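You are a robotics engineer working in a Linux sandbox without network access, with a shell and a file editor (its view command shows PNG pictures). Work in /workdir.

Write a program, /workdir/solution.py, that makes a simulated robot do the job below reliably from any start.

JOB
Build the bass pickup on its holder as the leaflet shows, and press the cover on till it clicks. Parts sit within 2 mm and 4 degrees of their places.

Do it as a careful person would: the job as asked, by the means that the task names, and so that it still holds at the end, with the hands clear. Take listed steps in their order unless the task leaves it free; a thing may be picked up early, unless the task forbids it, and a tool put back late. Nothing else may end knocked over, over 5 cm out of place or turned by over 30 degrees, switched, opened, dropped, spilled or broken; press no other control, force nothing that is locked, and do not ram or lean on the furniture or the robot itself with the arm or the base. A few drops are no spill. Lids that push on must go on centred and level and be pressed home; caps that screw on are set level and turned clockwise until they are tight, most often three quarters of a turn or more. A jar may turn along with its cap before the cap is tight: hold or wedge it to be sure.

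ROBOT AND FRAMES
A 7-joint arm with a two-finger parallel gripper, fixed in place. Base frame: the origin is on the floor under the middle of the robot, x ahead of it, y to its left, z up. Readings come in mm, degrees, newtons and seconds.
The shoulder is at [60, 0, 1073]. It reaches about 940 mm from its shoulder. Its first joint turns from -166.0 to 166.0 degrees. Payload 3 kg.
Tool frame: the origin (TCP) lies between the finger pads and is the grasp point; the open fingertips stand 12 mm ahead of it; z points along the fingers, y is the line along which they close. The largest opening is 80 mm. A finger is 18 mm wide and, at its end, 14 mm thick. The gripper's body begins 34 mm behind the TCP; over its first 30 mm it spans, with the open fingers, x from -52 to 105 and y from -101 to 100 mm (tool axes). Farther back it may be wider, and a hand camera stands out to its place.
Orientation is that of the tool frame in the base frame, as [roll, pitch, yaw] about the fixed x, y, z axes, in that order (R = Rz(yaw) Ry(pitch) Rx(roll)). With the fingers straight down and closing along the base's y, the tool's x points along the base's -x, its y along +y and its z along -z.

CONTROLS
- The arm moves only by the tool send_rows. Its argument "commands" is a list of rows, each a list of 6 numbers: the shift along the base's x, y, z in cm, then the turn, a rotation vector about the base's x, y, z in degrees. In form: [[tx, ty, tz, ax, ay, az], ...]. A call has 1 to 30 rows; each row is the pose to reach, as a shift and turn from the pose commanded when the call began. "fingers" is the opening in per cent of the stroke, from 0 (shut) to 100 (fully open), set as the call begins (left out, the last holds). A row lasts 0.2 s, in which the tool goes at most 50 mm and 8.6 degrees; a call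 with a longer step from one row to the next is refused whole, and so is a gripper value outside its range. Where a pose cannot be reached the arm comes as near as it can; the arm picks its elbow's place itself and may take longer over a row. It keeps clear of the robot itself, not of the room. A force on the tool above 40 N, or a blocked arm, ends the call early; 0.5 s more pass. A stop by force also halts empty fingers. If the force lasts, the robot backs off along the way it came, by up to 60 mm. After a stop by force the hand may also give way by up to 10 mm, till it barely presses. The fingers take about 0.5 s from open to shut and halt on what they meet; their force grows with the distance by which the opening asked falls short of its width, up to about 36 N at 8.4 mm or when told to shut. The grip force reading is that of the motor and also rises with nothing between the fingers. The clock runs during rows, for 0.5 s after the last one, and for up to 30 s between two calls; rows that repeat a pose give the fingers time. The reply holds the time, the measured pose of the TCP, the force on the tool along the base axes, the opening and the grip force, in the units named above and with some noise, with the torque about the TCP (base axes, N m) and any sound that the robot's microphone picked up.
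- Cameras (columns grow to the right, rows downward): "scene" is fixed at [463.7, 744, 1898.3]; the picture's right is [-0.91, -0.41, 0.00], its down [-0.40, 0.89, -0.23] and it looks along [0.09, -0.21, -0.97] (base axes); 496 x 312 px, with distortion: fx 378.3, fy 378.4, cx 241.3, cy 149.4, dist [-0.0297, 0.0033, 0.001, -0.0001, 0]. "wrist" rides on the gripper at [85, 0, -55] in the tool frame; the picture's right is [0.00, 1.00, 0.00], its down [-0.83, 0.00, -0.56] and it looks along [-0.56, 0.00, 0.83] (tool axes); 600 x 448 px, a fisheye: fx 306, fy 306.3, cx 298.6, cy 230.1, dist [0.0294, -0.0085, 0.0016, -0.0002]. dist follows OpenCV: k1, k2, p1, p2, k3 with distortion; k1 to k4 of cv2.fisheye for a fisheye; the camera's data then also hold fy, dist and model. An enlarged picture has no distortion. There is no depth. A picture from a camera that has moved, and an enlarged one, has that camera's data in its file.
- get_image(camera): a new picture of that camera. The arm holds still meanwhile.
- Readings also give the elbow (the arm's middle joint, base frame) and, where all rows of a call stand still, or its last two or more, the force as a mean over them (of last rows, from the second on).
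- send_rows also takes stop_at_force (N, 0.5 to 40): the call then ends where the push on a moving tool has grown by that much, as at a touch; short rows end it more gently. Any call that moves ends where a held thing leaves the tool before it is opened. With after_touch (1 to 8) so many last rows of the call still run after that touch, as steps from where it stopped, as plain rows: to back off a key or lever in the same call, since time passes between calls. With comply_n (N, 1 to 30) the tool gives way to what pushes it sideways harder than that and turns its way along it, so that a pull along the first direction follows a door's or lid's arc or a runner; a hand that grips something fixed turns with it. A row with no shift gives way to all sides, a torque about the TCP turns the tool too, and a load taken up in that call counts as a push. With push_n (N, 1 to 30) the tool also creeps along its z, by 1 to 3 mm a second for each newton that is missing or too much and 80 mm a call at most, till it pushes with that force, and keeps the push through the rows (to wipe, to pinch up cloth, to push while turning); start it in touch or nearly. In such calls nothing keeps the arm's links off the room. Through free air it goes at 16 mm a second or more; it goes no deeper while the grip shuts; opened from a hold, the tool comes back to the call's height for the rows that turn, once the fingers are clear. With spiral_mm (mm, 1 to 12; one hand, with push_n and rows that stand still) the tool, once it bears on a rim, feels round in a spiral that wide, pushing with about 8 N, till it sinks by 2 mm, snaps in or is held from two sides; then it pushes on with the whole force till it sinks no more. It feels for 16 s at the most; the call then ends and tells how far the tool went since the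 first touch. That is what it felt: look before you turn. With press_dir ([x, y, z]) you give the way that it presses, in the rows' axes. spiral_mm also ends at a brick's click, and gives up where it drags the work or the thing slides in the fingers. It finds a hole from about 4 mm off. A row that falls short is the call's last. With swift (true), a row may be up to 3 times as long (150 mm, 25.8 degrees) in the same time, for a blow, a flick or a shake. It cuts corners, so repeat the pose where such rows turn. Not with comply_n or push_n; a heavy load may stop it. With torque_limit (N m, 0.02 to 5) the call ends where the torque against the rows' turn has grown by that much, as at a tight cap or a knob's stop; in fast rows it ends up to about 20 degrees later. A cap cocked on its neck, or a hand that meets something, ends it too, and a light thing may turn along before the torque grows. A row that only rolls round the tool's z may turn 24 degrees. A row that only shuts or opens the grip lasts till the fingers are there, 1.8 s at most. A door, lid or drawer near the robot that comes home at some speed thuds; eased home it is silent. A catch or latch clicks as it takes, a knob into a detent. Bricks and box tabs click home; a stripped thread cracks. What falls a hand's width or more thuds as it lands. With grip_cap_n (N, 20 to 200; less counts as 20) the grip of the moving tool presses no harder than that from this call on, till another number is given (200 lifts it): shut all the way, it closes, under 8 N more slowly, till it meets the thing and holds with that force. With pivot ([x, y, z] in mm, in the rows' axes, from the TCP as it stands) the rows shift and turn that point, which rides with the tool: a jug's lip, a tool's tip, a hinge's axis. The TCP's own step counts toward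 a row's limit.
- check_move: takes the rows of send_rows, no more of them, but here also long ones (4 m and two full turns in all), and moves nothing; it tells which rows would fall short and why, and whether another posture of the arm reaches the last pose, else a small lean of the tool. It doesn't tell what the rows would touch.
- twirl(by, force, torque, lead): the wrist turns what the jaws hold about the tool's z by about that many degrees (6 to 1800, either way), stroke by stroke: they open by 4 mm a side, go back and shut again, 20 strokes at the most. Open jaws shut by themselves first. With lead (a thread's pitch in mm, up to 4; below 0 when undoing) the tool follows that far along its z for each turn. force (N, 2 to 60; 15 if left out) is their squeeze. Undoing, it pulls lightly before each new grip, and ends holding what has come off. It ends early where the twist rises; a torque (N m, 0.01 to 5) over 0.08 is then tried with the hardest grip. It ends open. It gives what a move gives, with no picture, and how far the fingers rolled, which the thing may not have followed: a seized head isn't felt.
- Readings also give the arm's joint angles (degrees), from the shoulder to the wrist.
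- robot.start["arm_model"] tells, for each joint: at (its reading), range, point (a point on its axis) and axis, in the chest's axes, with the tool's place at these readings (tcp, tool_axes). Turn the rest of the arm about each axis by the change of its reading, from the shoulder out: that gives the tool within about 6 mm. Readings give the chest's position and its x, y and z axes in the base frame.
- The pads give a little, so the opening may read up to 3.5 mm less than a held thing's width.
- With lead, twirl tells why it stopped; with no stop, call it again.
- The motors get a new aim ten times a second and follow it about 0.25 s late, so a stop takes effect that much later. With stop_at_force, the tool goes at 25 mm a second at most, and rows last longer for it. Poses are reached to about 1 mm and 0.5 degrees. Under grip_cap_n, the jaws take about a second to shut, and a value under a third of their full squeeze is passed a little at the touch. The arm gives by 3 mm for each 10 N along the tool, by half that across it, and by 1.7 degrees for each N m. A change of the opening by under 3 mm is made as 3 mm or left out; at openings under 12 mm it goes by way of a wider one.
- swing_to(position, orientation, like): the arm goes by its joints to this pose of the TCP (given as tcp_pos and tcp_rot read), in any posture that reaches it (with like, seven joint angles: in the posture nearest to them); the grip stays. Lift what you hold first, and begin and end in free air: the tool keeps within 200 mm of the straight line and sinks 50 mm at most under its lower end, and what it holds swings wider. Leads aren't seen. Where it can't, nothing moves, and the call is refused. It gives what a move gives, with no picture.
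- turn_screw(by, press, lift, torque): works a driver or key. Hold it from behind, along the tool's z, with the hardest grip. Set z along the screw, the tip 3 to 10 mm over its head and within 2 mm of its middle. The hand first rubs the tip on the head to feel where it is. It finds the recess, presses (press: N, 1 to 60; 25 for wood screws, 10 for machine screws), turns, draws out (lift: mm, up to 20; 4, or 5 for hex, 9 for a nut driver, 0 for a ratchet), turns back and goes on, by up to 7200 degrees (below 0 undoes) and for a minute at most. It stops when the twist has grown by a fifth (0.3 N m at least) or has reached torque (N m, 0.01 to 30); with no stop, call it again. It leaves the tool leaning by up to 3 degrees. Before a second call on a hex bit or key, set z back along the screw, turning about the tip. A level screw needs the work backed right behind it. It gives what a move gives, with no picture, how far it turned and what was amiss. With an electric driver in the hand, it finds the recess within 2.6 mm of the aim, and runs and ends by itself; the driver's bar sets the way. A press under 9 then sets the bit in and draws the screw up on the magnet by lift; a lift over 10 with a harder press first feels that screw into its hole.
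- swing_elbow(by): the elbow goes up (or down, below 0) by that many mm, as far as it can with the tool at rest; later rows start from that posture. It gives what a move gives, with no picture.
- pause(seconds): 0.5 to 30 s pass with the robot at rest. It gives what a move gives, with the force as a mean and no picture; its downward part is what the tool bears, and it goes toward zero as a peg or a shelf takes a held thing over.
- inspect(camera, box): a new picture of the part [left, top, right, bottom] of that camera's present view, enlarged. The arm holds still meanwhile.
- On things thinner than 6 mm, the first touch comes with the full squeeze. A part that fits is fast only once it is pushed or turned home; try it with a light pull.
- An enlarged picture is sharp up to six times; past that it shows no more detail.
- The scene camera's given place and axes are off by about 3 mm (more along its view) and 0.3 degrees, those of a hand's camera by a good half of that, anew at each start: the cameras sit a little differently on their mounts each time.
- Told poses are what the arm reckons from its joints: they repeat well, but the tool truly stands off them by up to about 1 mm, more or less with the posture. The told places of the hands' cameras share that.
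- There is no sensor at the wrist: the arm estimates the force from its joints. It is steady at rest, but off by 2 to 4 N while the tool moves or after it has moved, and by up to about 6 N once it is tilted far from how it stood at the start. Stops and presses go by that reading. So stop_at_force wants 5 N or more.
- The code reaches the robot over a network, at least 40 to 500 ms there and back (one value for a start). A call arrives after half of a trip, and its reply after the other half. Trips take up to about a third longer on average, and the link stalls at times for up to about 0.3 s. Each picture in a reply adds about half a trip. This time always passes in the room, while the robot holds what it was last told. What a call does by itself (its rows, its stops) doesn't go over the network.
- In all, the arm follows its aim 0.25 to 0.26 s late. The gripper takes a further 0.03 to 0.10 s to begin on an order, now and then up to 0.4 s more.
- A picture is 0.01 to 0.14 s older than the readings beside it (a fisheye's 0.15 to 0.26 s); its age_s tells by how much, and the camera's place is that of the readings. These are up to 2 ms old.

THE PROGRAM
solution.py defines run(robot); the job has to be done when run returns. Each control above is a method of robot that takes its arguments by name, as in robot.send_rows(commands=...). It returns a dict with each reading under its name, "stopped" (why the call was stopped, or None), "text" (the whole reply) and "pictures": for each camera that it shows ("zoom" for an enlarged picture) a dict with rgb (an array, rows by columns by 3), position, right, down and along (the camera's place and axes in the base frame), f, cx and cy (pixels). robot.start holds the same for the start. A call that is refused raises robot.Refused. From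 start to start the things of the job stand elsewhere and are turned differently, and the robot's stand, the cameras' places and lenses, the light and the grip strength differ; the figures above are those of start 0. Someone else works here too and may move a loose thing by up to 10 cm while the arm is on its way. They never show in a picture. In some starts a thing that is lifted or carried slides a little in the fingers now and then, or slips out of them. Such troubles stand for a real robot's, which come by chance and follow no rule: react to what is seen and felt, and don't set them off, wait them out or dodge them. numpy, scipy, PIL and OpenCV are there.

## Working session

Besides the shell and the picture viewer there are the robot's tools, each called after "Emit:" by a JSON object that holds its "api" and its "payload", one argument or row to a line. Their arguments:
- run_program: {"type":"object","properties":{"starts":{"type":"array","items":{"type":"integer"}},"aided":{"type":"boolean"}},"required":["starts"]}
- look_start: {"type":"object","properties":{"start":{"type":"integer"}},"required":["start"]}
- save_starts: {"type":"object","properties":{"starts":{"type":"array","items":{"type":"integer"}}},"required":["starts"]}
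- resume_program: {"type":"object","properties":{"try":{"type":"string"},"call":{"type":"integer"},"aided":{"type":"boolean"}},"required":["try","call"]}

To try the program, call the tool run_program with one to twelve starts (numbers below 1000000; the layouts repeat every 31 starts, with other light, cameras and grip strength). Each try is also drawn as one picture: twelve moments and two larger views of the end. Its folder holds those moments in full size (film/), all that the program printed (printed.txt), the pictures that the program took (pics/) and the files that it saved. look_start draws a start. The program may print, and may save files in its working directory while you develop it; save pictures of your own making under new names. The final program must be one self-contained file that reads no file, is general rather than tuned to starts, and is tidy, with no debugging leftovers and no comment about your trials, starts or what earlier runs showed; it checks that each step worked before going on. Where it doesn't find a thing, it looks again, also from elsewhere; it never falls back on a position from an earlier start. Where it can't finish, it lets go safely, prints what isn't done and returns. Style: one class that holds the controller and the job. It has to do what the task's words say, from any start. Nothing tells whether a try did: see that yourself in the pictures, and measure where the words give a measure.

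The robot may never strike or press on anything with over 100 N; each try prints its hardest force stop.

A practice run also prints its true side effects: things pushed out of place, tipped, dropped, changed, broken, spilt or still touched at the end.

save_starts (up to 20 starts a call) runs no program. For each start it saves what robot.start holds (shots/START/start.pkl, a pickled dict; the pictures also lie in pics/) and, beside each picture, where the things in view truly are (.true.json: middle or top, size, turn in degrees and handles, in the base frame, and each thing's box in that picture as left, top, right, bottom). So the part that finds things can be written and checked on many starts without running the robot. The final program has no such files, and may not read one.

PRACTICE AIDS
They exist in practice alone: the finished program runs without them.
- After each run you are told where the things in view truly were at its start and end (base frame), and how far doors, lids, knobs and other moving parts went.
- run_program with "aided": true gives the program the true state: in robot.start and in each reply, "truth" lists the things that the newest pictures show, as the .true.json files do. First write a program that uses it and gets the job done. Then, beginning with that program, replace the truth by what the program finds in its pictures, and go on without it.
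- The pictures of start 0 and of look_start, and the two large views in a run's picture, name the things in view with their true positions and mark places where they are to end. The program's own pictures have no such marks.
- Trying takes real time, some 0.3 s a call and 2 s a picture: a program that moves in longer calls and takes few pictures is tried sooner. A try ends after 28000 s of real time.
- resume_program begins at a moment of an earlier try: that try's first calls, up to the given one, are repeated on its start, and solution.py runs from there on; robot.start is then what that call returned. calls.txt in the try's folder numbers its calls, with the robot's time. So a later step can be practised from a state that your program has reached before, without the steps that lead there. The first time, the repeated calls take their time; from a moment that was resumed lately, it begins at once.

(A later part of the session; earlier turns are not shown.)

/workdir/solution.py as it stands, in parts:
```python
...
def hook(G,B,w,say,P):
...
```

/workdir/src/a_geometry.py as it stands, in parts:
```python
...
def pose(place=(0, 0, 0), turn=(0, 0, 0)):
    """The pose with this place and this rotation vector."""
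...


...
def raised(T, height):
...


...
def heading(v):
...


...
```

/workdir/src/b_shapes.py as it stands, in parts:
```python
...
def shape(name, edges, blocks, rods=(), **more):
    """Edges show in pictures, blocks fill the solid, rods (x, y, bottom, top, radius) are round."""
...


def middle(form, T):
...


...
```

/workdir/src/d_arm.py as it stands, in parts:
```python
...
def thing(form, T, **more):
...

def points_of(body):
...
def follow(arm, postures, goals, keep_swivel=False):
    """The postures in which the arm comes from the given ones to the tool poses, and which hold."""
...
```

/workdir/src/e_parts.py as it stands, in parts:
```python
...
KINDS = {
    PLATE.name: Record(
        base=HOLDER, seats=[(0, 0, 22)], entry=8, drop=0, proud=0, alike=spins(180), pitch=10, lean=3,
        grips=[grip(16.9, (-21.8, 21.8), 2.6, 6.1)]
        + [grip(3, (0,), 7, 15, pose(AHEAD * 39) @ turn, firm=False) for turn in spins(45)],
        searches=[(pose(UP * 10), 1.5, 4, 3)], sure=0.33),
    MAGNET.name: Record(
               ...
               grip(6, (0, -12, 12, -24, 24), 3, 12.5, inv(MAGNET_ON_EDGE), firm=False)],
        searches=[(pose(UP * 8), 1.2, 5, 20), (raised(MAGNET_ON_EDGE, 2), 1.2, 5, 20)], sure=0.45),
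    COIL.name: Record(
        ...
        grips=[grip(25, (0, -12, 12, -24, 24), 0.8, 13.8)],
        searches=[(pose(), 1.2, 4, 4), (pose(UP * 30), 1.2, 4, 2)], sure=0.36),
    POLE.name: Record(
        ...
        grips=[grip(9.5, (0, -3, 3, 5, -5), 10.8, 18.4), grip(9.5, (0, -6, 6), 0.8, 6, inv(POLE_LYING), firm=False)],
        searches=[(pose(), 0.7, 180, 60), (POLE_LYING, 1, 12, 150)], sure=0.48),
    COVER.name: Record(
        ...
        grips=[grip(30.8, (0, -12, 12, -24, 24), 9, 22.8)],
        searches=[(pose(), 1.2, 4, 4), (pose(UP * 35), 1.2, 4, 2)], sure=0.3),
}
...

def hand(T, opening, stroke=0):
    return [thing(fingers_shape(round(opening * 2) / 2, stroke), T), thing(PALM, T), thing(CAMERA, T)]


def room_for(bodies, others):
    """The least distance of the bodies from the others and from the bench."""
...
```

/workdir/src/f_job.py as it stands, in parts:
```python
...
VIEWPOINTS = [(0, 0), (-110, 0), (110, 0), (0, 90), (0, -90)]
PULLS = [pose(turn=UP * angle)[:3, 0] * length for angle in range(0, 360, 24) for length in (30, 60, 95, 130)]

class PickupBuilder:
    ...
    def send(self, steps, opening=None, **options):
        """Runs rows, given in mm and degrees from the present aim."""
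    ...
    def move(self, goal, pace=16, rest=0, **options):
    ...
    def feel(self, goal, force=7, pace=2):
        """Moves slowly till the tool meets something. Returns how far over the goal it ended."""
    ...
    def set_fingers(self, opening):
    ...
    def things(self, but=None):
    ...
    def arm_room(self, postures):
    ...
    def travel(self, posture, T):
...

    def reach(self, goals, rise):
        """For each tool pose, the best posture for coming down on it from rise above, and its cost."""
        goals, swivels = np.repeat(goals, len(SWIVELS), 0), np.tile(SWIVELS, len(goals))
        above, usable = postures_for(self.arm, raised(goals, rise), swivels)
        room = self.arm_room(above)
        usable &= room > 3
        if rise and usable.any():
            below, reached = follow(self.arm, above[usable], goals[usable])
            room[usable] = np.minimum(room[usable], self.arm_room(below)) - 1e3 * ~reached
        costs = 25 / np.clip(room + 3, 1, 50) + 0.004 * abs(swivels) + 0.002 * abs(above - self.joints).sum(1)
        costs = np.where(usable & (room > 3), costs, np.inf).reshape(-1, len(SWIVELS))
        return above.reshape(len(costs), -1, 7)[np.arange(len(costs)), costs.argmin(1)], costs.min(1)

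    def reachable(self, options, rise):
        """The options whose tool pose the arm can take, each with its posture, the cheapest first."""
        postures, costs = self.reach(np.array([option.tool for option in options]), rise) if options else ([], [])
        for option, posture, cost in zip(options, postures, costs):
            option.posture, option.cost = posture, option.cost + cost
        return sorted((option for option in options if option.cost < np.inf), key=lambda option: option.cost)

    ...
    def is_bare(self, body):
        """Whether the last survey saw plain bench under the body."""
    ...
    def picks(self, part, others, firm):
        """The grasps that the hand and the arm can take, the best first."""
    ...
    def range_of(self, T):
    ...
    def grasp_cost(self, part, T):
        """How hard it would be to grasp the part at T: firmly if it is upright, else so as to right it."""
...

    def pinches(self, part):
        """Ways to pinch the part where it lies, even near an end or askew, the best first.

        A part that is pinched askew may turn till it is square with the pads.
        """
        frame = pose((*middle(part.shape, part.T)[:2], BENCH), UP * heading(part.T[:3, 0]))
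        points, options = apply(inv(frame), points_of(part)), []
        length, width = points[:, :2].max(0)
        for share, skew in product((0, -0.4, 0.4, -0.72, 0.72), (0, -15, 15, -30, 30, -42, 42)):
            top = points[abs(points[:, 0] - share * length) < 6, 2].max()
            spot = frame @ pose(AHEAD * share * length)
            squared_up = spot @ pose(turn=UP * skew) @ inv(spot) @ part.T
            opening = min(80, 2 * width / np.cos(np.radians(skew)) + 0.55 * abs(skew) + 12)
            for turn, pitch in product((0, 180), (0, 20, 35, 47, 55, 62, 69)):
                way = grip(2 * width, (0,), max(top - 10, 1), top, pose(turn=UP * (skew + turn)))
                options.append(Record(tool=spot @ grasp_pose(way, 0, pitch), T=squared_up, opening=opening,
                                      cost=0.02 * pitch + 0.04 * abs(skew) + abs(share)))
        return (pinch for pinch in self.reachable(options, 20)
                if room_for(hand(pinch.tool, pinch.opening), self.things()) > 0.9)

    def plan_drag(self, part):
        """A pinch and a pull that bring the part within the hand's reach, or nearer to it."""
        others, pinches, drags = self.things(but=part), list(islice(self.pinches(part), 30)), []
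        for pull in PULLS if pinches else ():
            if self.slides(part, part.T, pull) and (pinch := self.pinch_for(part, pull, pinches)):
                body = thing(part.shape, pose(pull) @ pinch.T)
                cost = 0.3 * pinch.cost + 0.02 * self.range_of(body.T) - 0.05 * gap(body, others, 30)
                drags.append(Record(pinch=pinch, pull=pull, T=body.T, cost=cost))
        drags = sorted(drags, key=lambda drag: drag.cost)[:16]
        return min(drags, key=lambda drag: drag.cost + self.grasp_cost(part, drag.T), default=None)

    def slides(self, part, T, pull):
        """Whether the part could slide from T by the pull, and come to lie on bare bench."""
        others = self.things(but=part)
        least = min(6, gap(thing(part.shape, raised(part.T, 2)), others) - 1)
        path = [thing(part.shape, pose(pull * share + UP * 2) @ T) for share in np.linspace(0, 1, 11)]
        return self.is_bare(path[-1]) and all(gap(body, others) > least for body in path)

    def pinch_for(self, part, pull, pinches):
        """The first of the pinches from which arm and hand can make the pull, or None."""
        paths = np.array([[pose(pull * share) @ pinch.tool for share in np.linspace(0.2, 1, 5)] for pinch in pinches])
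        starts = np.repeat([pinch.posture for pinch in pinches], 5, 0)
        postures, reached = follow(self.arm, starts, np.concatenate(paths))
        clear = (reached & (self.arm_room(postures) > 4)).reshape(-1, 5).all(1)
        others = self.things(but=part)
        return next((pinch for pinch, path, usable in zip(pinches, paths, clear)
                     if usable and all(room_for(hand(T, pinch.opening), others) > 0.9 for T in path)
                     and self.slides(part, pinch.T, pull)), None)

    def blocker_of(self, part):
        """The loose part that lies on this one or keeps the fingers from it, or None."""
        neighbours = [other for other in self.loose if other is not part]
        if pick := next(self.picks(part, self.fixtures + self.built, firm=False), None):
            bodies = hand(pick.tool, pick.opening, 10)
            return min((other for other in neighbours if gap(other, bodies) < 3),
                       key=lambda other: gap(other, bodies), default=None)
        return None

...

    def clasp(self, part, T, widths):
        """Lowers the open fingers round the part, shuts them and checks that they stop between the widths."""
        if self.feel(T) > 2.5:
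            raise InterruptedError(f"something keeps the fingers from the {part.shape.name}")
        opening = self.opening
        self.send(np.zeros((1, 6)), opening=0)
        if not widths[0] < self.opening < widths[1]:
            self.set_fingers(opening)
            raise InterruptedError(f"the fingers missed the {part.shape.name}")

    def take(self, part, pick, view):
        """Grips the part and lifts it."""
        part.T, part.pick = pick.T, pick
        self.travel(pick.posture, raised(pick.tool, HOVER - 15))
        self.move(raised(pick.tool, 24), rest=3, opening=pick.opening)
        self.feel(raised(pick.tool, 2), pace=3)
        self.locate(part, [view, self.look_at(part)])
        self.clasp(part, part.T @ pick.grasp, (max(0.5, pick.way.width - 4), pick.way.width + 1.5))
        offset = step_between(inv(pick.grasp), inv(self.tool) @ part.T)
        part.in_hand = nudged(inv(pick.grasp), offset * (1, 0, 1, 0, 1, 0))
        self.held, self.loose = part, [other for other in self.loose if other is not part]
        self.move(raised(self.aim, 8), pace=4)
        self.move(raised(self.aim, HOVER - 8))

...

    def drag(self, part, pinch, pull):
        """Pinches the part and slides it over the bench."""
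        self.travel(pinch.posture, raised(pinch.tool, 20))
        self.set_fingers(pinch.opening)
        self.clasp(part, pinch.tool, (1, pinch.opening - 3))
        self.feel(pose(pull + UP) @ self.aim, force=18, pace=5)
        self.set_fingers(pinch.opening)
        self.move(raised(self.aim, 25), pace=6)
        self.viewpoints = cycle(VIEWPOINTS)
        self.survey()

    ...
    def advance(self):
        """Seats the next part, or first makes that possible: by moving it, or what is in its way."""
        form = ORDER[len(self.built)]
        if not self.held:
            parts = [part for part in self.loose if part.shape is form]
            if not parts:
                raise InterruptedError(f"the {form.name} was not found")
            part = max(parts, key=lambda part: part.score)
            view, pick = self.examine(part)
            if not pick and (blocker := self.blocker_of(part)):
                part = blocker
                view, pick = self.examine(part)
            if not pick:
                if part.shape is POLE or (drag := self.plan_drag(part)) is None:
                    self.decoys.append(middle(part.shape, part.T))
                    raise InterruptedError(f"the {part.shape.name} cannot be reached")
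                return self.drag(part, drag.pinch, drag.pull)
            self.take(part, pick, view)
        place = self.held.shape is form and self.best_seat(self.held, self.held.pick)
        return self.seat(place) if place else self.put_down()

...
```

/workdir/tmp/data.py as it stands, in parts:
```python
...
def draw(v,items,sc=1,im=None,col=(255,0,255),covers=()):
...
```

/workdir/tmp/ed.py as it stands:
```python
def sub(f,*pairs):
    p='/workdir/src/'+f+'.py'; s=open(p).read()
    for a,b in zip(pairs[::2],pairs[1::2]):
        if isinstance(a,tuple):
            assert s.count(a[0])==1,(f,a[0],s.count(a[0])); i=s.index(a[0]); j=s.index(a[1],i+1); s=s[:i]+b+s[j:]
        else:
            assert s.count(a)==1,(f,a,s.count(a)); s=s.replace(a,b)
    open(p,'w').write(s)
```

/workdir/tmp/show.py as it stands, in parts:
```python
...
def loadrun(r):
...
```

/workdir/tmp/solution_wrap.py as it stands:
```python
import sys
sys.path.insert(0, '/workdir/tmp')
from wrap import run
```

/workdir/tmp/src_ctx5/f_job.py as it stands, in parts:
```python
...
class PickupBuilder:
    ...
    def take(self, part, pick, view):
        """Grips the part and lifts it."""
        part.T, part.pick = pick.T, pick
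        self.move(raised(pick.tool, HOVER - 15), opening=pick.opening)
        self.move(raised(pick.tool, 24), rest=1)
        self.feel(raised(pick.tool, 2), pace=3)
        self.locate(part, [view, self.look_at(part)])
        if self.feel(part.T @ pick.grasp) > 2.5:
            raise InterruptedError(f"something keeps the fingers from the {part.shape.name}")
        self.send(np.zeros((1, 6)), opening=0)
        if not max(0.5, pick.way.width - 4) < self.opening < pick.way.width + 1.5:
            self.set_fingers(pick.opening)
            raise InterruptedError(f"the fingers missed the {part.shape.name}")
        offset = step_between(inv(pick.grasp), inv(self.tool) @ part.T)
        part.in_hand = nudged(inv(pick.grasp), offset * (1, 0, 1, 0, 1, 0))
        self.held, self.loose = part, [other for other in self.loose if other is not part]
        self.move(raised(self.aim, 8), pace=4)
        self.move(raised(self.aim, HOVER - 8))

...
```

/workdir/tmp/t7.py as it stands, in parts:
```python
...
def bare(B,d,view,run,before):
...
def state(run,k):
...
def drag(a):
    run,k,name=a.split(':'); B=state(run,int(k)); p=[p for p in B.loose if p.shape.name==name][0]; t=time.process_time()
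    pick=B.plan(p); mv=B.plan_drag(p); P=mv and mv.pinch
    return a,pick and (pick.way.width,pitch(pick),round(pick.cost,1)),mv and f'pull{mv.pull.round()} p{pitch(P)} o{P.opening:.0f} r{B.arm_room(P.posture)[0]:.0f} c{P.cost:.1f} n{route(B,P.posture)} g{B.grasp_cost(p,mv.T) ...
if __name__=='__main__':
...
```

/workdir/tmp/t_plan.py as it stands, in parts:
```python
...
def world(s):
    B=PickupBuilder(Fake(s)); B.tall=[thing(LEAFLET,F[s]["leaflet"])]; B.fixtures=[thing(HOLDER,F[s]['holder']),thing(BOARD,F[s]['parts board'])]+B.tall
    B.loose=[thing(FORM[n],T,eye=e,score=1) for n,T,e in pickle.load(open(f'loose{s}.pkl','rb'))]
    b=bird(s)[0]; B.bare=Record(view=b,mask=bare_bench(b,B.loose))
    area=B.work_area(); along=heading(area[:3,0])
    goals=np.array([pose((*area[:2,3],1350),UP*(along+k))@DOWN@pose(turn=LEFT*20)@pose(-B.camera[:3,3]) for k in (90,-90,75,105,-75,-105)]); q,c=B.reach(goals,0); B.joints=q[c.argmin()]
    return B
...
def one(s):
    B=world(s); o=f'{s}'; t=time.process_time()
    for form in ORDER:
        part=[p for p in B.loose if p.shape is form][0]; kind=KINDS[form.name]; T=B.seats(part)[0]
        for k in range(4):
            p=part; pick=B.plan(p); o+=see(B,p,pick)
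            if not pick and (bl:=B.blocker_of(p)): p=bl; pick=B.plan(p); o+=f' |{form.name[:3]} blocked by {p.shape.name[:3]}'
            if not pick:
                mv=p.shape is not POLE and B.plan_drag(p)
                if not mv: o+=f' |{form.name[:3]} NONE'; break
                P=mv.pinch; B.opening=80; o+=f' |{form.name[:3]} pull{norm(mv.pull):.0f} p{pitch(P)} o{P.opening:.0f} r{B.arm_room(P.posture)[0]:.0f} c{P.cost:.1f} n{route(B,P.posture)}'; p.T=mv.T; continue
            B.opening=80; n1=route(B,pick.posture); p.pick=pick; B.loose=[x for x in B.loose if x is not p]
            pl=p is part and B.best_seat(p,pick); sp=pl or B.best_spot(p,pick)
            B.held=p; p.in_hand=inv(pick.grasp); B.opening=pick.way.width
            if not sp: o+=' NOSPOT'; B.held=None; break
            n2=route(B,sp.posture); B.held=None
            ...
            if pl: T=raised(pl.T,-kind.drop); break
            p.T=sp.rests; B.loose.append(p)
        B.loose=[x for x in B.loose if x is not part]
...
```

Emit:
{"api": "run_program", "payload": {
  "starts": [3],
  "aided": true
}}

```text
start 3: the program ran to its end; ended at 273 s after 138 calls; force stops 0; side effects: none; picture: runs/027_start3/film.png
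truly, at the start (base frame, mm): pickup baseplate middle [311.0, 563.0, 919.0], turned 24.0 degrees; bar magnet middle [492.0, 537.0, 903.0], turned -176.0 degrees; wound coil middle [622.0, 491.0, 907.0], turned -22.0 degrees; pole piece middle [616.0, 403.0, 909.0], turned -10.0 degrees; pole piece middle [558.0, 438.0, 909.0], turned -63.0 degrees; pole piece middle [413.0, 328.0, 909.0], turned 110.0 degrees; pole piece middle [472.0, 343.0, 909.0], turned 115.0 degrees; pickup cover middle [723.0, 366.0, 912.0], turned 172.0 degrees; leaflet middle [455.0, 208.0, 1033.0], turned 180.0 degrees; pickup parts board middle [326.0, 468.0, 908.0], turned -174.0 degrees
truly, at the end (base frame, mm): pickup baseplate middle [311.0, 563.0, 919.0], turned 24.0 degrees; bar magnet middle [492.0, 537.0, 903.0], turned -176.0 degrees; wound coil middle [622.0, 491.0, 907.0], turned -22.0 degrees; pole piece middle [616.0, 403.0, 909.0], turned -10.0 degrees; pole piece middle [558.0, 438.0, 909.0], turned -63.0 degrees; pole piece middle [472.0, 343.0, 909.0], turned 115.0 degrees; pickup cover middle [736.0, 362.0, 912.0], turned -164.0 degrees; fret spacing card middle [849.0, 451.0, 902.0], turned 118.0 degrees; outer handscrew handle middle [845.0, 273.0, 926.0], turned to -0.0 degrees (shut 0.0, open 360.0); blue masking tape roll middle [922.0, 298.0, 971.0], turned 180.0 degrees; handscrew jaw middle [926.0, 280.0, 925.0], turned to -0.0 degrees (shut -12.0, open 38.0); blue pencil middle [957.0, 404.0, 906.0], turned 108.0 degrees; wooden handscrew clamp middle [964.0, 317.0, 925.0], turned 117.0 degrees; leaflet middle [453.0, 202.0, 1033.0], turned 176.0 degrees; inner handscrew handle middle [1007.0, 355.0, 927.0], turned to -0.0 degrees (shut 0.0, open 360.0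); blue bar clamp pad middle [554.0, 609.0, 747.0], slid to -0.0 (shut 0.0, open 25.0)
truly, parts that move: outer handscrew handle turns from 0 (shut) to 360 (open) degrees: -0 at the start, -0 to -0 on the way, -0 at the end; handscrew jaw turns from -12 (shut) to 38 (open) degrees: -0 at the start, -0 to -0 on the way, -0 at the end; inner handscrew handle turns from 0 (shut) to 360 (open) degrees: -0 at the start, -0 to -0 on the way, -0 at the end; blue bar clamp pad slides from 0 (shut) to 25 (open) mm: -0 at the start, -0 to -0 on the way, -0 at the end
60 8 (28.5, 3) a150 left 1.4 3.1 4.9 pull 30 moved [20.4 17. ] [-0.  0.  3.]
60 8 (9.5, 3) a34 left -0.1 2.1 6.3 pull 30 moved [24.7 25.4] [ 0. -0.  2.]
45 8 (28.5, 3) a143 left 1.3 3.3 6.2 pull 30 moved [19.7 22.2] [   0.    0. -177.]
45 20 (9.5, 1) a39 left -1.5 3.0 2.0 pull 45 moved [43.4 40.6] [-0. -0.  8.]
45 20 (28.5, 1) a141 left -1.2 2.4 5.3 pull 45 moved [33.7 39.1] [0. 0. 5.]
60 8 (19, 8) a24 left 0.9 3.6 4.5 pull 30 moved [25.5 21.9] [-0.  0.  5.]
60 -5 (19, 8) a138 left 0.6 3.2 4.5 pull 30 moved [18.6 17.5] [ 0. -0. -2.]
60 8 (28.5, 0) a20 left 0.3 2.8 5.5 pull 45 moved [39.7 43.3] [-0. -0. -4.]
45 8 (9.5, 0) a143 left -0.3 3.8 5.5 pull 45 moved [43.7 44.6] [0. 0. 3.]
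266 Giving up: end. Not done: seat the baseplate, seat the magnet, seat the coil, seat the pole piece, seat the po
273 built 0 real 357s cpu 87s views 27
```

```bash
cd /workdir; grep -E "room \[? ?-?[0-9]\b|room \[? ?-?1[0-9]\b|room \[[0-9. ]* [0-9]\.\]|fixtures|!!" runs/027_start3/log.txt | cut -c1-150; cd tmp; python - <<'E'
from show import *
d,view=loadrun('027_start3')
for v in d['views']:
    for t in v['truth'] or []:
        if t['name']=='leaflet': print(round(v['time']),t.get('centre'),t.get('turn_deg',t.get('turn')),end=';')
E
```

```text
9 fixtures ['[463.3 461.6 900.1 h-0.1 t0.0]', '[324.1 466.2 899.9 h-173.9 t0.0]', '[453.8 307.4 900.1 h-179.7 t60.0]'] [ 85.4   0.9 -55.1]
132    sent [ 0.3 45.  -0. ] err [-0.2  0.7  0.3] q [ 38  44   1  78 -54  70 -92] room 14 F [-0.7 -2.8  2. ]
190   swing [693.8 441.9 998.9 h-40.0 t160.0] [ 39  44   0  65 -21  68 -93] off [-1.  2.] room [11.  9.]
208    sent [  9.7 -28.4  -0. ] err [-0.9 -0.1  0.8] q [ 36  38  -2  95 -80  51 -52] room 13 F [-0.3  1.2  4.5]
233    sent [-13.3  43.    0. ] err [-0.3 -0.2  1.2] q [ 45  43   1  83 -62  79 -63] room 18 F [-0.8 -2.1  5.5]
266 !! Giving up: end. Not done: seat the baseplate, seat the magnet, seat the coil, seat the pole piece, seat the pole piece, seat the pole piece, se
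273 !! built 0 real 357s cpu 87s views 27
6 [455.0, 208.0, 1033.0] None;8 [455.0, 208.0, 1033.0] None;9 [455.0, 208.0, 1033.0] None;18 [455.0, 208.0, 1033.0] None;19 [455.0, 208.0, 1033.0] None;21 [455.0, 208.0, 1033.0] None;22 [455.0, 208.0, 1033.0] None;36 [455.0, 208.0, 1033.0] None;38 [455.0, 208.0, 1033.0] None;62 [455.0, 208.0, 1033.0] None;65 [455.0, 208.0, 1033.0] None;89 [455.0, 208.0, 1033.0] None;92 [455.0, 208.0, 1033.0] None;112 [453.0, 205.0, 1033.0] None;115 [453.0, 205.0, 1033.0] None;137 [453.0, 205.0, 1033.0] None;139 [453.0, 205.0, 1033.0] None;161 [453.0, 202.0, 1033.0] None;164 [453.0, 202.0, 1033.0] None;188 [453.0, 202.0, 1033.0] None;213 [453.0, 202.0, 1033.0] None;216 [453.0, 202.0, 1033.0] None;238 [453.0, 202.0, 1033.0] None;241 [453.0, 202.0, 1033.0] None;263 [453.0, 202.0, 1033.0] None;266 [453.0, 202.0, 1033.0] None;
```

```bash
cd /workdir; awk '$1>=88 && $1<=164' runs/027_start3/log.txt | cut -c1-150; ls runs/027_start3/film; awk 'NR>=44 && NR<=56' runs/027_start3/calls.txt | cut -c1-200
```

```text
88   swing [659.0 392.8 999.0 h-40.0 t160.0] [ 37  31   0  87 -23  60 -91] off [-1.  2.] room [50. 50.]
90   swing [692.4 432.6 999.0 h-40.0 t160.0] [ 39  43   0  68 -21  67 -93] off [-1.  2.] room [20. 19.]
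92  fit#2 rest cove v[11, 12] 0.64 [723.6 372.0 897.6 h177.2 t0.0] d [ 1.5  0.5 -0.6  0.1 -0.   2.1] E [-0.3 -0.3 -2.7]
100   swing [658.5 346.3 962.5 h-40.1 t134.4] [ 41  36   0  88 -48  71 -72] off [-0.  0.] room [50. 50.]
101   stop [658.6 346.8 943.8] F [-0.5  0.9  2.5] w 80.0 row 9: the force on the tool changed by as much as was asked
103   feel left 8.3 F [-0.5  0.9  2.5]
107   feel left 0.7 F [-0.3  0.5  6.2]
111   swing [659.1 366.7 998.3 h-40.0 t160.0] [ 36  28   0  91 -23  57 -92] off [-1.  2.] room [50. 50.]
114   swing [692.6 406.5 998.3 h-40.0 t160.0] [ 37  39   0  75 -22  64 -94] off [-1.  2.] room [39. 38.]
115  fit#3 rest cove v[13, 14] 0.67 [723.5 351.0 898.3 h-0.3 t0.0] d [  -2.     4.2    0.8    0.     0.  -177.5] E [-0.4 -0.3 -2. ]
123   swing [707.8 314.0 973.3 h-13.1 t131.6] [ 36  37   0  86 -54  67 -93] off [-0.  0.] room [48. 48.]
124   stop [707.8 314.  951.8] F [ 0.5 -0.6  1.8] w 79.8 row 12: the force on the tool changed by as much as was asked
127   feel left 5.5 F [ 0.5 -0.6  1.8]
132    sent [ 0.3 45.  -0. ] err [-0.2  0.7  0.3] q [ 38  44   1  78 -54  70 -92] room 14 F [-0.7 -2.8  2. ]
132   feel left 0.3 F [-0.7 -2.8  2. ]
134    sent [ 0.  0. 25.] err [-0.4  0.2 -0.3] q [ 38  42   1  77 -53  72 -94] room 23 F [ 0.1 -0.6  0. ]
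136   swing [657.5 386.6 999.1 h-20.0 t160.0] [  36   27    0   95  -22   49 -111] off [-1.  1.] room [50. 50.]
138   swing [675.2 435.5 999.1 h-20.0 t160.0] [  38   35    0   81  -21   54 -110] off [-2.  2.] room [50. 50.]
139  fit#4 rest cove v[15, 16] 0.58 [723.4 393.0 897.9 h8.0 t0.0] d [-1.5  3.4 -0.5 -0.  -0.   8.4] E [-0.5 -0.2 -2.4]
149   swing [675.2 350.9 972.9 h-5.1 t131.6] [ 39  33   0  93 -57  62 -93] off [-0.  0.] room [50. 50.]
150   stop [675.5 351.5 951.7] F [ 0.5 -1.4  2.4] w 79.8 row 11: the force on the tool changed by as much as was asked
152   feel left 5.8 F [ 0.5 -1.4  2.4]
156   feel left 1.4 F [0.2 2.2 5.3]
160   swing [665.6 375.3 998.6 h-40.0 t160.0] [ 36  30   0  88 -23  58 -93] off [-1.  1.] room [50. 50.]
163   swing [699.0 415.2 998.6 h-40.0 t160.0] [ 37  41   0  71 -22  65 -94] off [-1.  2.] room [27. 26.]
164  fit#5 rest cove v[17, 18] 0.74 [729.5 357.1 898.2 h13.4 t0.0] d [-0.7  2.   0.3  0.   0.   5.4] E [-0.4 -0.3 -2.1]
00_0s.png
01_22s.png
02_48s.png
03_65s.png
04_86s.png
05_100s.png
06_123s.png
07_139s.png
08_173s.png
09_212s.png
10_237s.png
11_273s.png
44 82.2 s send_rows
45 83.8 s send_rows
46 86.0 s swing_to
47 87.6 s swing_to
48 88.7 s pause
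49 88.9 s inspect
50 90.4 s swing_to
51 91.5 s pause
52 91.7 s inspect
53 99.9 s swing_to
54 100.8 s send_rows
55 103.3 s send_rows
56 104.6 s send_rows
```

```bash
cd /workdir; cp tmp/solution_wrap.py solution.py; cd tmp; cp -r ../src src_ctx6; python - <<'E'
from ed import sub
sub('e_parts','def hand(T, opening','''def hook_pose(pitch, roll):
    """The tool's pose that puts the outer corner of one open finger lowest, on the origin."""
    return DOWN @ pose(turn=AHEAD * roll) @ pose(turn=LEFT * pitch) @ pose((8.8, -51 * np.sign(roll), -12))


def hand(T, opening''')
sub('f_job',
'def reach(self, goals, rise):','def reach(self, goals, rise, least):',
'usable &= room > 3\n','usable &= room > least\n',
'costs = 25 / np.clip(room + 3, 1, 50)','costs = 25 / np.clip(room + 6, 1, 50)',
'np.where(usable & (room > 3), costs','np.where(usable & (room > least), costs',
'def reachable(self, options, rise):','def reachable(self, options, rise, least=3):',
'''        postures, costs = self.reach(np.array([option.tool for option in options]), rise) if options else ([], [])
''','''        goals = np.array([option.tool for option in options])
        postures, costs = self.reach(goals, rise, least) if options else ([], [])
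''',
'''T=squared_up, opening=opening,
''','''T=squared_up, opening=opening, shuts=True,
''',
('        return (pinch for pinch in self.reachable(options, 20)','    def blocker_of'),
'''        return (pinch for pinch in self.reachable(options, 20)
                if room_for(hand(pinch.tool, pinch.opening), self.things()) > 0.9)

    def hooks(self, part):
        """Ways to set the corner of one open finger into a hole of the part, the best first."""
        top, options = pose((*middle(part.shape, part.T)[:2], BENCH + part.shape.size[2])), []
        outward = heading((top[:3, 3] - self.arm.points[0]))
        for x, turn, pitch, roll in product(KINDS[part.shape.name].holes, range(-64, 65, 8),
                                            (35, 45, 52, 59, 66), (20, -20, 8, -8)):
            tool = top @ pose(part.T[:3, 0] * (x, x, 0), UP * (outward + turn)) @ hook_pose(pitch, roll)
            options.append(Record(tool=tool, T=part.T, opening=80, shuts=False, cost=0.02 * pitch + 8 / abs(roll)))
        return (hook for hook in self.reachable(options, 12, least=-2)
                if room_for(hand(hook.tool, 80), self.things(but=part)) > 2)

    def plan_drag(self, part):
        """A hold and a pull that bring the part within the hand's reach, or nearer to it."""
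        holds = sorted([*islice(self.pinches(part), 20), *islice(self.hooks(part), 20)], key=lambda hold: hold.cost)
        others, drags = self.things(but=part), []
        for pull in PULLS if holds else ():
            if self.slides(part, part.T, pull) and (hold := self.hold_for(part, pull, holds)):
                body = thing(part.shape, pose(pull) @ hold.T)
                cost = 0.3 * hold.cost + 0.02 * self.range_of(body.T) - 0.05 * gap(body, others, 30)
                drags.append(Record(hold=hold, pull=pull, T=body.T, cost=cost))
        drags = sorted(drags, key=lambda drag: drag.cost)[:16]
        return min(drags, key=lambda drag: drag.cost + self.grasp_cost(part, drag.T), default=None)

    def slides(self, part, T, pull):
        """Whether the part could slide from T by the pull, and come to lie on bare bench."""
        others = self.things(but=part)
        least = min(6, gap(thing(part.shape, raised(part.T, 2)), others) - 1)
        path = [thing(part.shape, pose(pull * share + UP * 2) @ T) for share in np.linspace(0, 1, 11)]
        return self.is_bare(path[-1]) and all(gap(body, others) > least for body in path)

    def hold_for(self, part, pull, holds):
        """The first of the holds from which arm and hand can make the pull, or None."""
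        paths = np.array([[pose(pull * share) @ hold.tool for share in np.linspace(0, 1, 6)] for hold in holds])
        starts = np.repeat([hold.posture for hold in holds], 6, 0)
        postures, reached = follow(self.arm, starts, np.concatenate(paths))
        rooms = np.where(reached, self.arm_room(postures), -np.inf).reshape(-1, 6)
        clear = rooms.min(1) > np.minimum(rooms[:, 0] - 1, 4)
        others = self.things(but=part)
        return next((hold for hold, path, usable in zip(holds, paths, clear)
                     if usable and (hold.shuts or norm(pull) < 70) and self.slides(part, hold.T, pull)
                     and all(room_for(hand(T, hold.opening), others) > 0.9 for T in path)), None)

''',
('    def drag(self, part, pinch, pull):','        self.move(raised(self.aim, 25), pace=6)'),
'''    def drag(self, part, hold, pull):
        """Pinches or hooks the part and slides it over the bench."""
        self.travel(hold.posture, raised(hold.tool, 20 if hold.shuts else 12))
        self.set_fingers(hold.opening)
        if hold.shuts:
            self.clasp(part, hold.tool, (1, hold.opening - 3))
        else:
            self.feel(raised(hold.tool, -5), force=6, pace=1)
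            self.move(raised(self.aim, -1), rest=1)
        self.feel(pose(pull + UP * hold.shuts) @ self.aim, force=18, pace=4)
        self.set_fingers(hold.opening)
''',
'drag.pinch, drag.pull','drag.hold, drag.pull')
import re
p='/workdir/src/e_parts.py'; s=open(p).read()
s=s.replace("searches=[(pose(UP * 10), 1.5, 4, 3)], sure=0.33","searches=[(pose(UP * 10), 1.5, 4, 3)], sure=0.33, holes=()")
s=s.replace("sure=0.45)","sure=0.45, holes=())").replace("sure=0.36)","sure=0.36, holes=POLE_PLACES)").replace("sure=0.48)","sure=0.48, holes=())").replace("sure=0.3),","sure=0.3, holes=POLE_PLACES),")
open(p,'w').write(s)
E
sed -i 's/mv\.pinch/mv.hold/; s/B.reach(goals,0)/B.reach(goals,0,3)/' t_plan.py t7.py; time python t_plan.py 6 11 27 12 14 25 19 30 28 20 8 0 26; python t7.py 024_start106:15:cover 024_start121:4:magnet
```

```text
6 |coi pull130 p35 o46 r18 c3.1 n1 |cov pull60 p45 o80 r15 c4.0 n3 |cov pull95 p35 o77 r26 c3.6 n1 45s
11 |cov pull60 p45 o80 r21 c3.4 n2 |cov pull95 p35 o77 r50 c3.4 n1 36s
27 |mag move w64 lean0 p20 c0.7 n11 |coi pull95 p35 o57 r12 c4.9 n2 |pol move w9.5 lean90 p28 c1.5 n11 |pol move w9.5 lean11 p-27 c3.9 n12 |cov pull60 p66 o80 r23 c4.8 n2 |cov pull130 p35 o77 r26 c3.7 n1 69s
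12 |cov pull95 p35 o77 r7 c6.3 n3 26s
14 |cov pull60 p35 o80 r29 c2.0 n1 25s
25 |mag move w12.5 lean0 p20 c1.4 n11 |coi pull60 p45 o80 r10 c5.4 n2 |coi p43 c3.6 n21 |cov p10 c3.6 n12 30s
19 |mag move w64 lean0 p36 c7.3 n31 |coi pull60 p45 o80 r12 c4.2 n2 |coi pull60 p45 o80 r11 c3.7 n2 |coi p0 c4.9 n21 41s
30 |cov p36 c3.6 n11 20s
28 |mag move w64 lean34 p-10 c6.1 n12 23s
20 |bas move w3 lean0 p10 c0.8 n11 |pol move w9.5 lean90 p28 c0.6 n11 |pol move w9.5 lean11 p-27 c3.7 n12 44s
8 |pol move w9.5 lean11 p-27 c3.1 n12 30s
0 |coi pull60 p35 o80 r45 c1.9 n1 30s
26 22s
024_start106:15:cover None pull[-49. -35.   0.] p45 o80 r8 c5.6 n2 g2.5 10
024_start121:4:magnet None None 3
real	3m45.543s
user	7m24.345s
sys	0m2.363s
```

```bash
cd /workdir/tmp; grep -vE "swing|sent|lined|feel" ../runs/024_start121/log.txt | cut -c1-210 | head -30; cat > t11.py <<'E'
from t7 import *
from show import nearest
B=state('024_start121',4); p=[p for p in B.loose if p.shape is MAGNET][0]
print(B.range_of(p.T),[(o.shape.name,round(gap(p,[o],80))) for o in B.things(but=p)])
im=draw(B.bare.view,[(o.shape,o.T) for o in B.things()],0.8); cv2.imwrite('a.png',im)
for pk in islice(B.picks(p,B.things(but=p),False),10): print('pick',pk.way.width,pitch(pk),pk.cost)
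hs=list(B.pinches(p)); print(len(hs),[(pitch(h),round(h.cost,1),round(h.opening)) for h in hs])
print([ (round(heading(pl)),round(norm(pl))) for pl in PULLS if B.slides(p,p.T,pl)])
E
python t11.py
```

```text
13 fixtures ['[467.5 612.0 899.9 h-179.9 t0.0]', '[318.2 610.8 900.0 h-179.9 t0.0]', '[456.8 456.3 899.8 h179.9 t60.0]'] [ 82.6  -0.4 -52.2]
28 survey v3 cove[605.4 705.5 900.0 h38.5 t0.1]0.57 pole[556.5 529.9 900.0 h-0.0 t0.0]0.43 pole[384.7 584.7 900.0 h0.0 t0.0]0.40 pole[487.7 473.8 900.0 h-0.0 t0.0]0.39 pole[313.9 501.7 900.0 h0.0 t0.0]0.24 coil
28 -- advance 0
28 plan st1 baseplate ('[460.6 683.4 918.9 h12.0 t170.0]', 'w', 16.9, 'p', 10, 2.3, 26.9)
46  fit#0 rest base v[7, 8] 0.38 [440.3 679.1 902.2 h10.8 t5.7] d [ 0.9  0.  -0.8 -5.7 -0.3 -1.3] E [ 0.1 -0.1  0.2]
46 plan st2 baseplate ('[461.2 684.7 918.2 h11.8 t168.2]', 'w', 16.9, 'p', 10, 1.8, 26.9)
58  fit#1 rest base v[8, 9] 0.41 [440.2 679.1 902.0 h10.7 t5.7] d [-0.1 -0.  -0.2 -0.   0.1 -0. ] E [-0.  -0.2  0.1]
65 TOOK baseplate w 15.9
69  fit#2 held base v[10] 0.44 [465.9 585.4 949.9 h-0.2 t0.3] d [-0.1  0.1  0.4 -0.1  0.  -0.2] E [-0.1  0.4 -0. ]
69  fit#3 _fit hold v[10] 0.57 [464.7 612.2 899.1 h-179.9 t0.1] d [-1.  -0.5 -0.8 -0.  -0.1  0. ] 
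74  fit#4 held base v[11] 0.46 [464.4 612.2 933.1 h0.3 t0.1] d [ 0.  -0.   0.1 -0.1 -0.   0. ] E [-0.6  0.2  0.2]
74  fit#5 _fit hold v[10, 11] 0.42 [464.5 611.9 899.6 h-179.8 t0.1] d [-0.2 -0.3  0.5 -0.   0.1  0.1] 
92  fit#6 rest base v[12] 0.54 [464.8 611.7 921.9 h0.3 t0.0] d [ 0.3 -0.2  0.3  0.1 -0.1  0.1] E [-0.2 -0.3  0. ]
92 SITS baseplate True
92 -- advance 1
92 plan st3 magnet ('[370.6 529.9 915.4 h176.9 t170.0]', 'w', 64, 'p', -10, 3.7, 69)
106  fit#7 rest magn v[13, 14] 0.68 [372.1 528.5 905.2 h87.1 t89.6] d [ 0.7 -1.1 -1.   0.1 -0.4  0.1] E [-0.1  0.4 -0.8]
106 plan st4 magnet None
106 !! drag magnet [ -1.3 -25.    0. ] p 0
143 survey v15 cove[605.7 705.5 900.0 h38.4 t0.1]0.58 pole[556.7 530.0 900.0 h-0.0 t0.0]0.42 pole[487.9 474.0 900.0 h-0.0 t0.0]0.39 pole[384.9 584.8 900.0 h0.0 t0.0]0.37 pole[314.2 502.0 900.0 h0.0 t0.0]0.24 co
143 -- advance 1
143 plan st6 magnet None
159  fit#8 rest magn v[19, 20] 0.71 [370.7 503.7 906.1 h86.8 t90.0] d [ 1.  -1.1 -0.1 -0.   0.   0. ] E [-0.6  0.   0.1]
159 plan st7 magnet None
159 !! Trying again: the magnet cannot be reached.
178  fit#9 rest base v[21, 22] 0.54 [465.1 611.9 922.3 h0.2 t0.0] d [ 0.2  0.3  0.4 -0.   0.  -0. ] E [ 0.2 -0.   0.4]
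178 SITS baseplate True
190 survey v23 cove[606.4 705.8 900.0 h38.4 t0.0]0.58 pole[384.9 584.8 900.0 h0.0 t0.0]0.41 pole[488.0 473.8 900.0 h0.0 t0.0]0.40 pole[557.1 529.9 900.0 h0.0 t0.0]0.40 pole[314.0 502.1 900.0 h0.0 t0.0]0.29 coil
190 -- advance 1
190 plan st9 magnet ('[370.8 499.6 915.5 h-93.4 t152.0]', 'w', 12.5, 'p', 28, 4.2, 17.5)
613.8380741127258 [('holder', 21), ('parts board', 10), ('leaflet', 40), ('baseplate', 55), ('cover', 80), ('pole piece', 80), ('pole piece', 20), ('pole piece', 80), ('pole piece', 52), ('coil', 80)]
5 [(20, np.float64(3.2), 36), (0, np.float64(3.2), 36), (35, np.float64(3.6), 36), (20, np.float64(3.7), 43), (35, np.float64(4.0), 43)]
[(0, 30), (0, 60), (-96, 30), (-72, 30), (-48, 30), (-24, 30), (-24, 60)]
```

View /workdir/tmp/a.png

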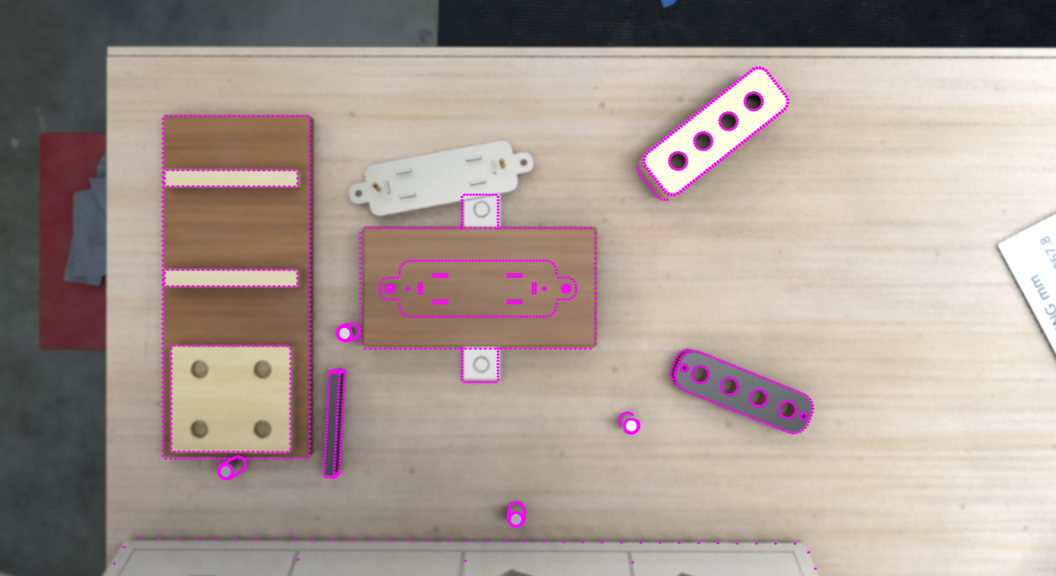

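```bash
cd /workdir/tmp; python - <<'E'
from ed import sub
sub('f_job',
('    def pinches(self, part):','    def blocker_of'),
'''    def hooks(self, part):
        """Ways to set the corner of one open finger on the part's top, in a hole if it has one; the best first."""
        points, options = points_of(part), []
        top = pose((*middle(part.shape, part.T)[:2], BENCH + np.ptp(points[:, 2])))
        for x, turn, pitch, roll in product(KINDS[part.shape.name].catches, range(0, 360, 8),
                                            (15, 35, 45, 52, 59, 66), (20, -20, 8, -8)):
            tool = top @ pose(part.T[:3, 0] * (x, x, 0), UP * turn) @ hook_pose(pitch, roll)
            options.append(Record(tool=tool, cost=0.02 * (pitch + abs(x)) + 8 / abs(roll)))
        return (hook for hook in self.reachable(options, 12, least=-2)
                if room_for(hand(hook.tool, 80), self.things(but=part)) > 2)

    def plan_drag(self, part):
        """A hook and a pull that bring the part within the hand's reach, or nearer to it."""
        hooks, others, drags = list(islice(self.hooks(part), 40)), self.things(but=part), []
        least = min(6, gap(thing(part.shape, raised(part.T, 2)), others) - 1)
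        for pull in PULLS if hooks else ():
            path = [thing(part.shape, pose(pull * share + UP * 2) @ part.T) for share in np.linspace(0.1, 1, 10)]
            slides = self.is_bare(path[-1]) and all(gap(body, others) > least for body in path)
            if slides and (hook := self.hook_for(pull, hooks, others)):
                cost = 0.3 * hook.cost + 0.02 * self.range_of(path[-1].T) - 0.05 * gap(path[-1], others, 30)
                drags.append(Record(hook=hook, pull=pull, cost=cost + self.grasp_cost(part, pose(pull) @ part.T)))
        return min(drags, key=lambda drag: drag.cost, default=None)

    def hook_for(self, pull, hooks, others):
        """The first of the hooks from which arm and hand can make the pull, or None."""
        paths = np.array([[pose(pull * share) @ hook.tool for share in np.linspace(0, 1, 6)] for hook in hooks])
        starts = np.repeat([hook.posture for hook in hooks], 6, 0)
        postures, reached = follow(self.arm, starts, np.concatenate(paths))
        rooms = np.where(reached, self.arm_room(postures), -np.inf).reshape(-1, 6)
        clear = rooms.min(1) > np.minimum(rooms[:, 0] - 1, 4)
        return next((hook for hook, path, usable in zip(hooks, paths, clear)
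                     if usable and all(room_for(hand(T, 80), others) > 2 for T in path)), None)

''',
('    def drag(self, part, hold, pull):','        self.move(raised(self.aim, 25), pace=6)'),
'''    def drag(self, hook, pull):
        """Draws a part over the bench with one finger, and looks where it has come to lie."""
        self.travel(hook.posture, raised(hook.tool, 12))
        self.feel(raised(hook.tool, -5), force=6, pace=1)
        self.move(raised(self.aim, -1), rest=1)
        self.feel(pose(pull) @ self.aim, force=18, pace=4)
''',
'self.drag(part, drag.hold, drag.pull)','self.drag(drag.hook, drag.pull)',
'if part.shape is POLE or (drag := self.plan_drag(part)) is None:','if (drag := self.plan_drag(part)) is None:',
'for length in (30, 60, 95, 130)]','for length in (30, 60, 90)]',
('    def clasp(self','    def take('),'',
'''        self.clasp(part, part.T @ pick.grasp, (max(0.5, pick.way.width - 4), pick.way.width + 1.5))
''','''        if self.feel(part.T @ pick.grasp) > 2.5:
            raise InterruptedError(f"something keeps the fingers from the {part.shape.name}")
        self.send(np.zeros((1, 6)), opening=0)
        if not max(0.5, pick.way.width - 4) < self.opening < pick.way.width + 1.5:
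            self.set_fingers(pick.opening)
            raise InterruptedError(f"the fingers missed the {part.shape.name}")
''')
p='/workdir/src/e_parts.py'; s=open(p).read()
s=s.replace("sure=0.45, holes=())","sure=0.45, holes=(0, -20, 20))").replace('holes=','catches=')
open(p,'w').write(s)
E
sed -i 's/mv\.hold/mv.hook/; s/ o{P.opening:.0f}//; s/p\.T=mv\.T/p.T=pose(mv.pull)@p.T/; s/mv\.T/pose(mv.pull)@p.T/' t_plan.py t7.py
sed -i "s/wrap('drag',None,.*/wrap('drag',None,lambda s,touch,pull: loud('drag',pull,'p',pitch(touch.tool),'r%.0f'%np.degrees(np.arcsin(touch.tool[2,1])),'room %.0f'%s.arm_room(touch.posture)[0]))/" wrap.py
python t7.py 024_start106:15:cover 024_start121:4:magnet; time python t_plan.py 6 11 27 12 14 25 19 0
```

```text
024_start106:15:cover None pull[-49. -35.   0.] p45 r5 c6.0 n3 g2.6 16
024_start121:4:magnet None pull[ 27. -12.   0.] p15 r50 c1.6 n1 g12.0 14
6 |coi pull90 p15 r23 c2.1 n1 |cov pull90 p45 r14 c4.7 n3 |cov pull90 p35 r50 c2.2 n1 61s
11 |cov pull90 p45 r15 c4.0 n2 |cov pull60 p15 r41 c1.9 n1 48s
27 |mag move w64 lean0 p20 c0.7 n11 |coi pull90 p35 r42 c2.5 n2 |pol move w9.5 lean90 p28 c0.8 n11 |pol move w9.5 lean11 p-27 c3.8 n12 |cov pull90 p66 r22 c5.5 n2 |cov pull90 p35 r43 c2.2 n1 84s
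12 |cov pull90 p45 r21 c2.8 n1 31s
14 |cov pull90 p35 r29 c2.6 n1 35s
25 |mag move w12.5 lean0 p20 c1.4 n11 |coi pull90 p45 r8 c5.9 n2 |cov p10 c3.7 n12 35s
19 |mag move w64 lean0 p36 c7.3 n31 |coi pull30 p45 r10 c4.7 n1 |coi pull90 p45 r15 c3.9 n3 |coi pull60 p15 r20 c3.0 n2 65s
0 |coi pull60 p15 r42 c1.7 n1 35s
real	3m21.930s
user	6m30.682s
sys	0m7.017s
```

```bash
cd /workdir/tmp; python - <<'E'
from ed import sub
sub('f_job',
'''                drags.append(Record(hook=hook, pull=pull, cost=cost + self.grasp_cost(part, pose(pull) @ part.T)))
''','''                pick = next(self.picks(thing(part.shape, pose(pull) @ part.T), others, firm=False), None)
                drags.append(Record(hook=hook, pull=pull, cost=cost + (pick.cost if pick else 12)))
''')
E
python t7.py 024_start106:15:cover 024_start121:4:magnet
```

```text
024_start106:15:cover None pull[-49. -35.   0.] p45 r5 c6.0 n3 g2.6 16
024_start121:4:magnet None pull[ 27. -12.   0.] p15 r50 c1.6 n1 g12.0 11
```

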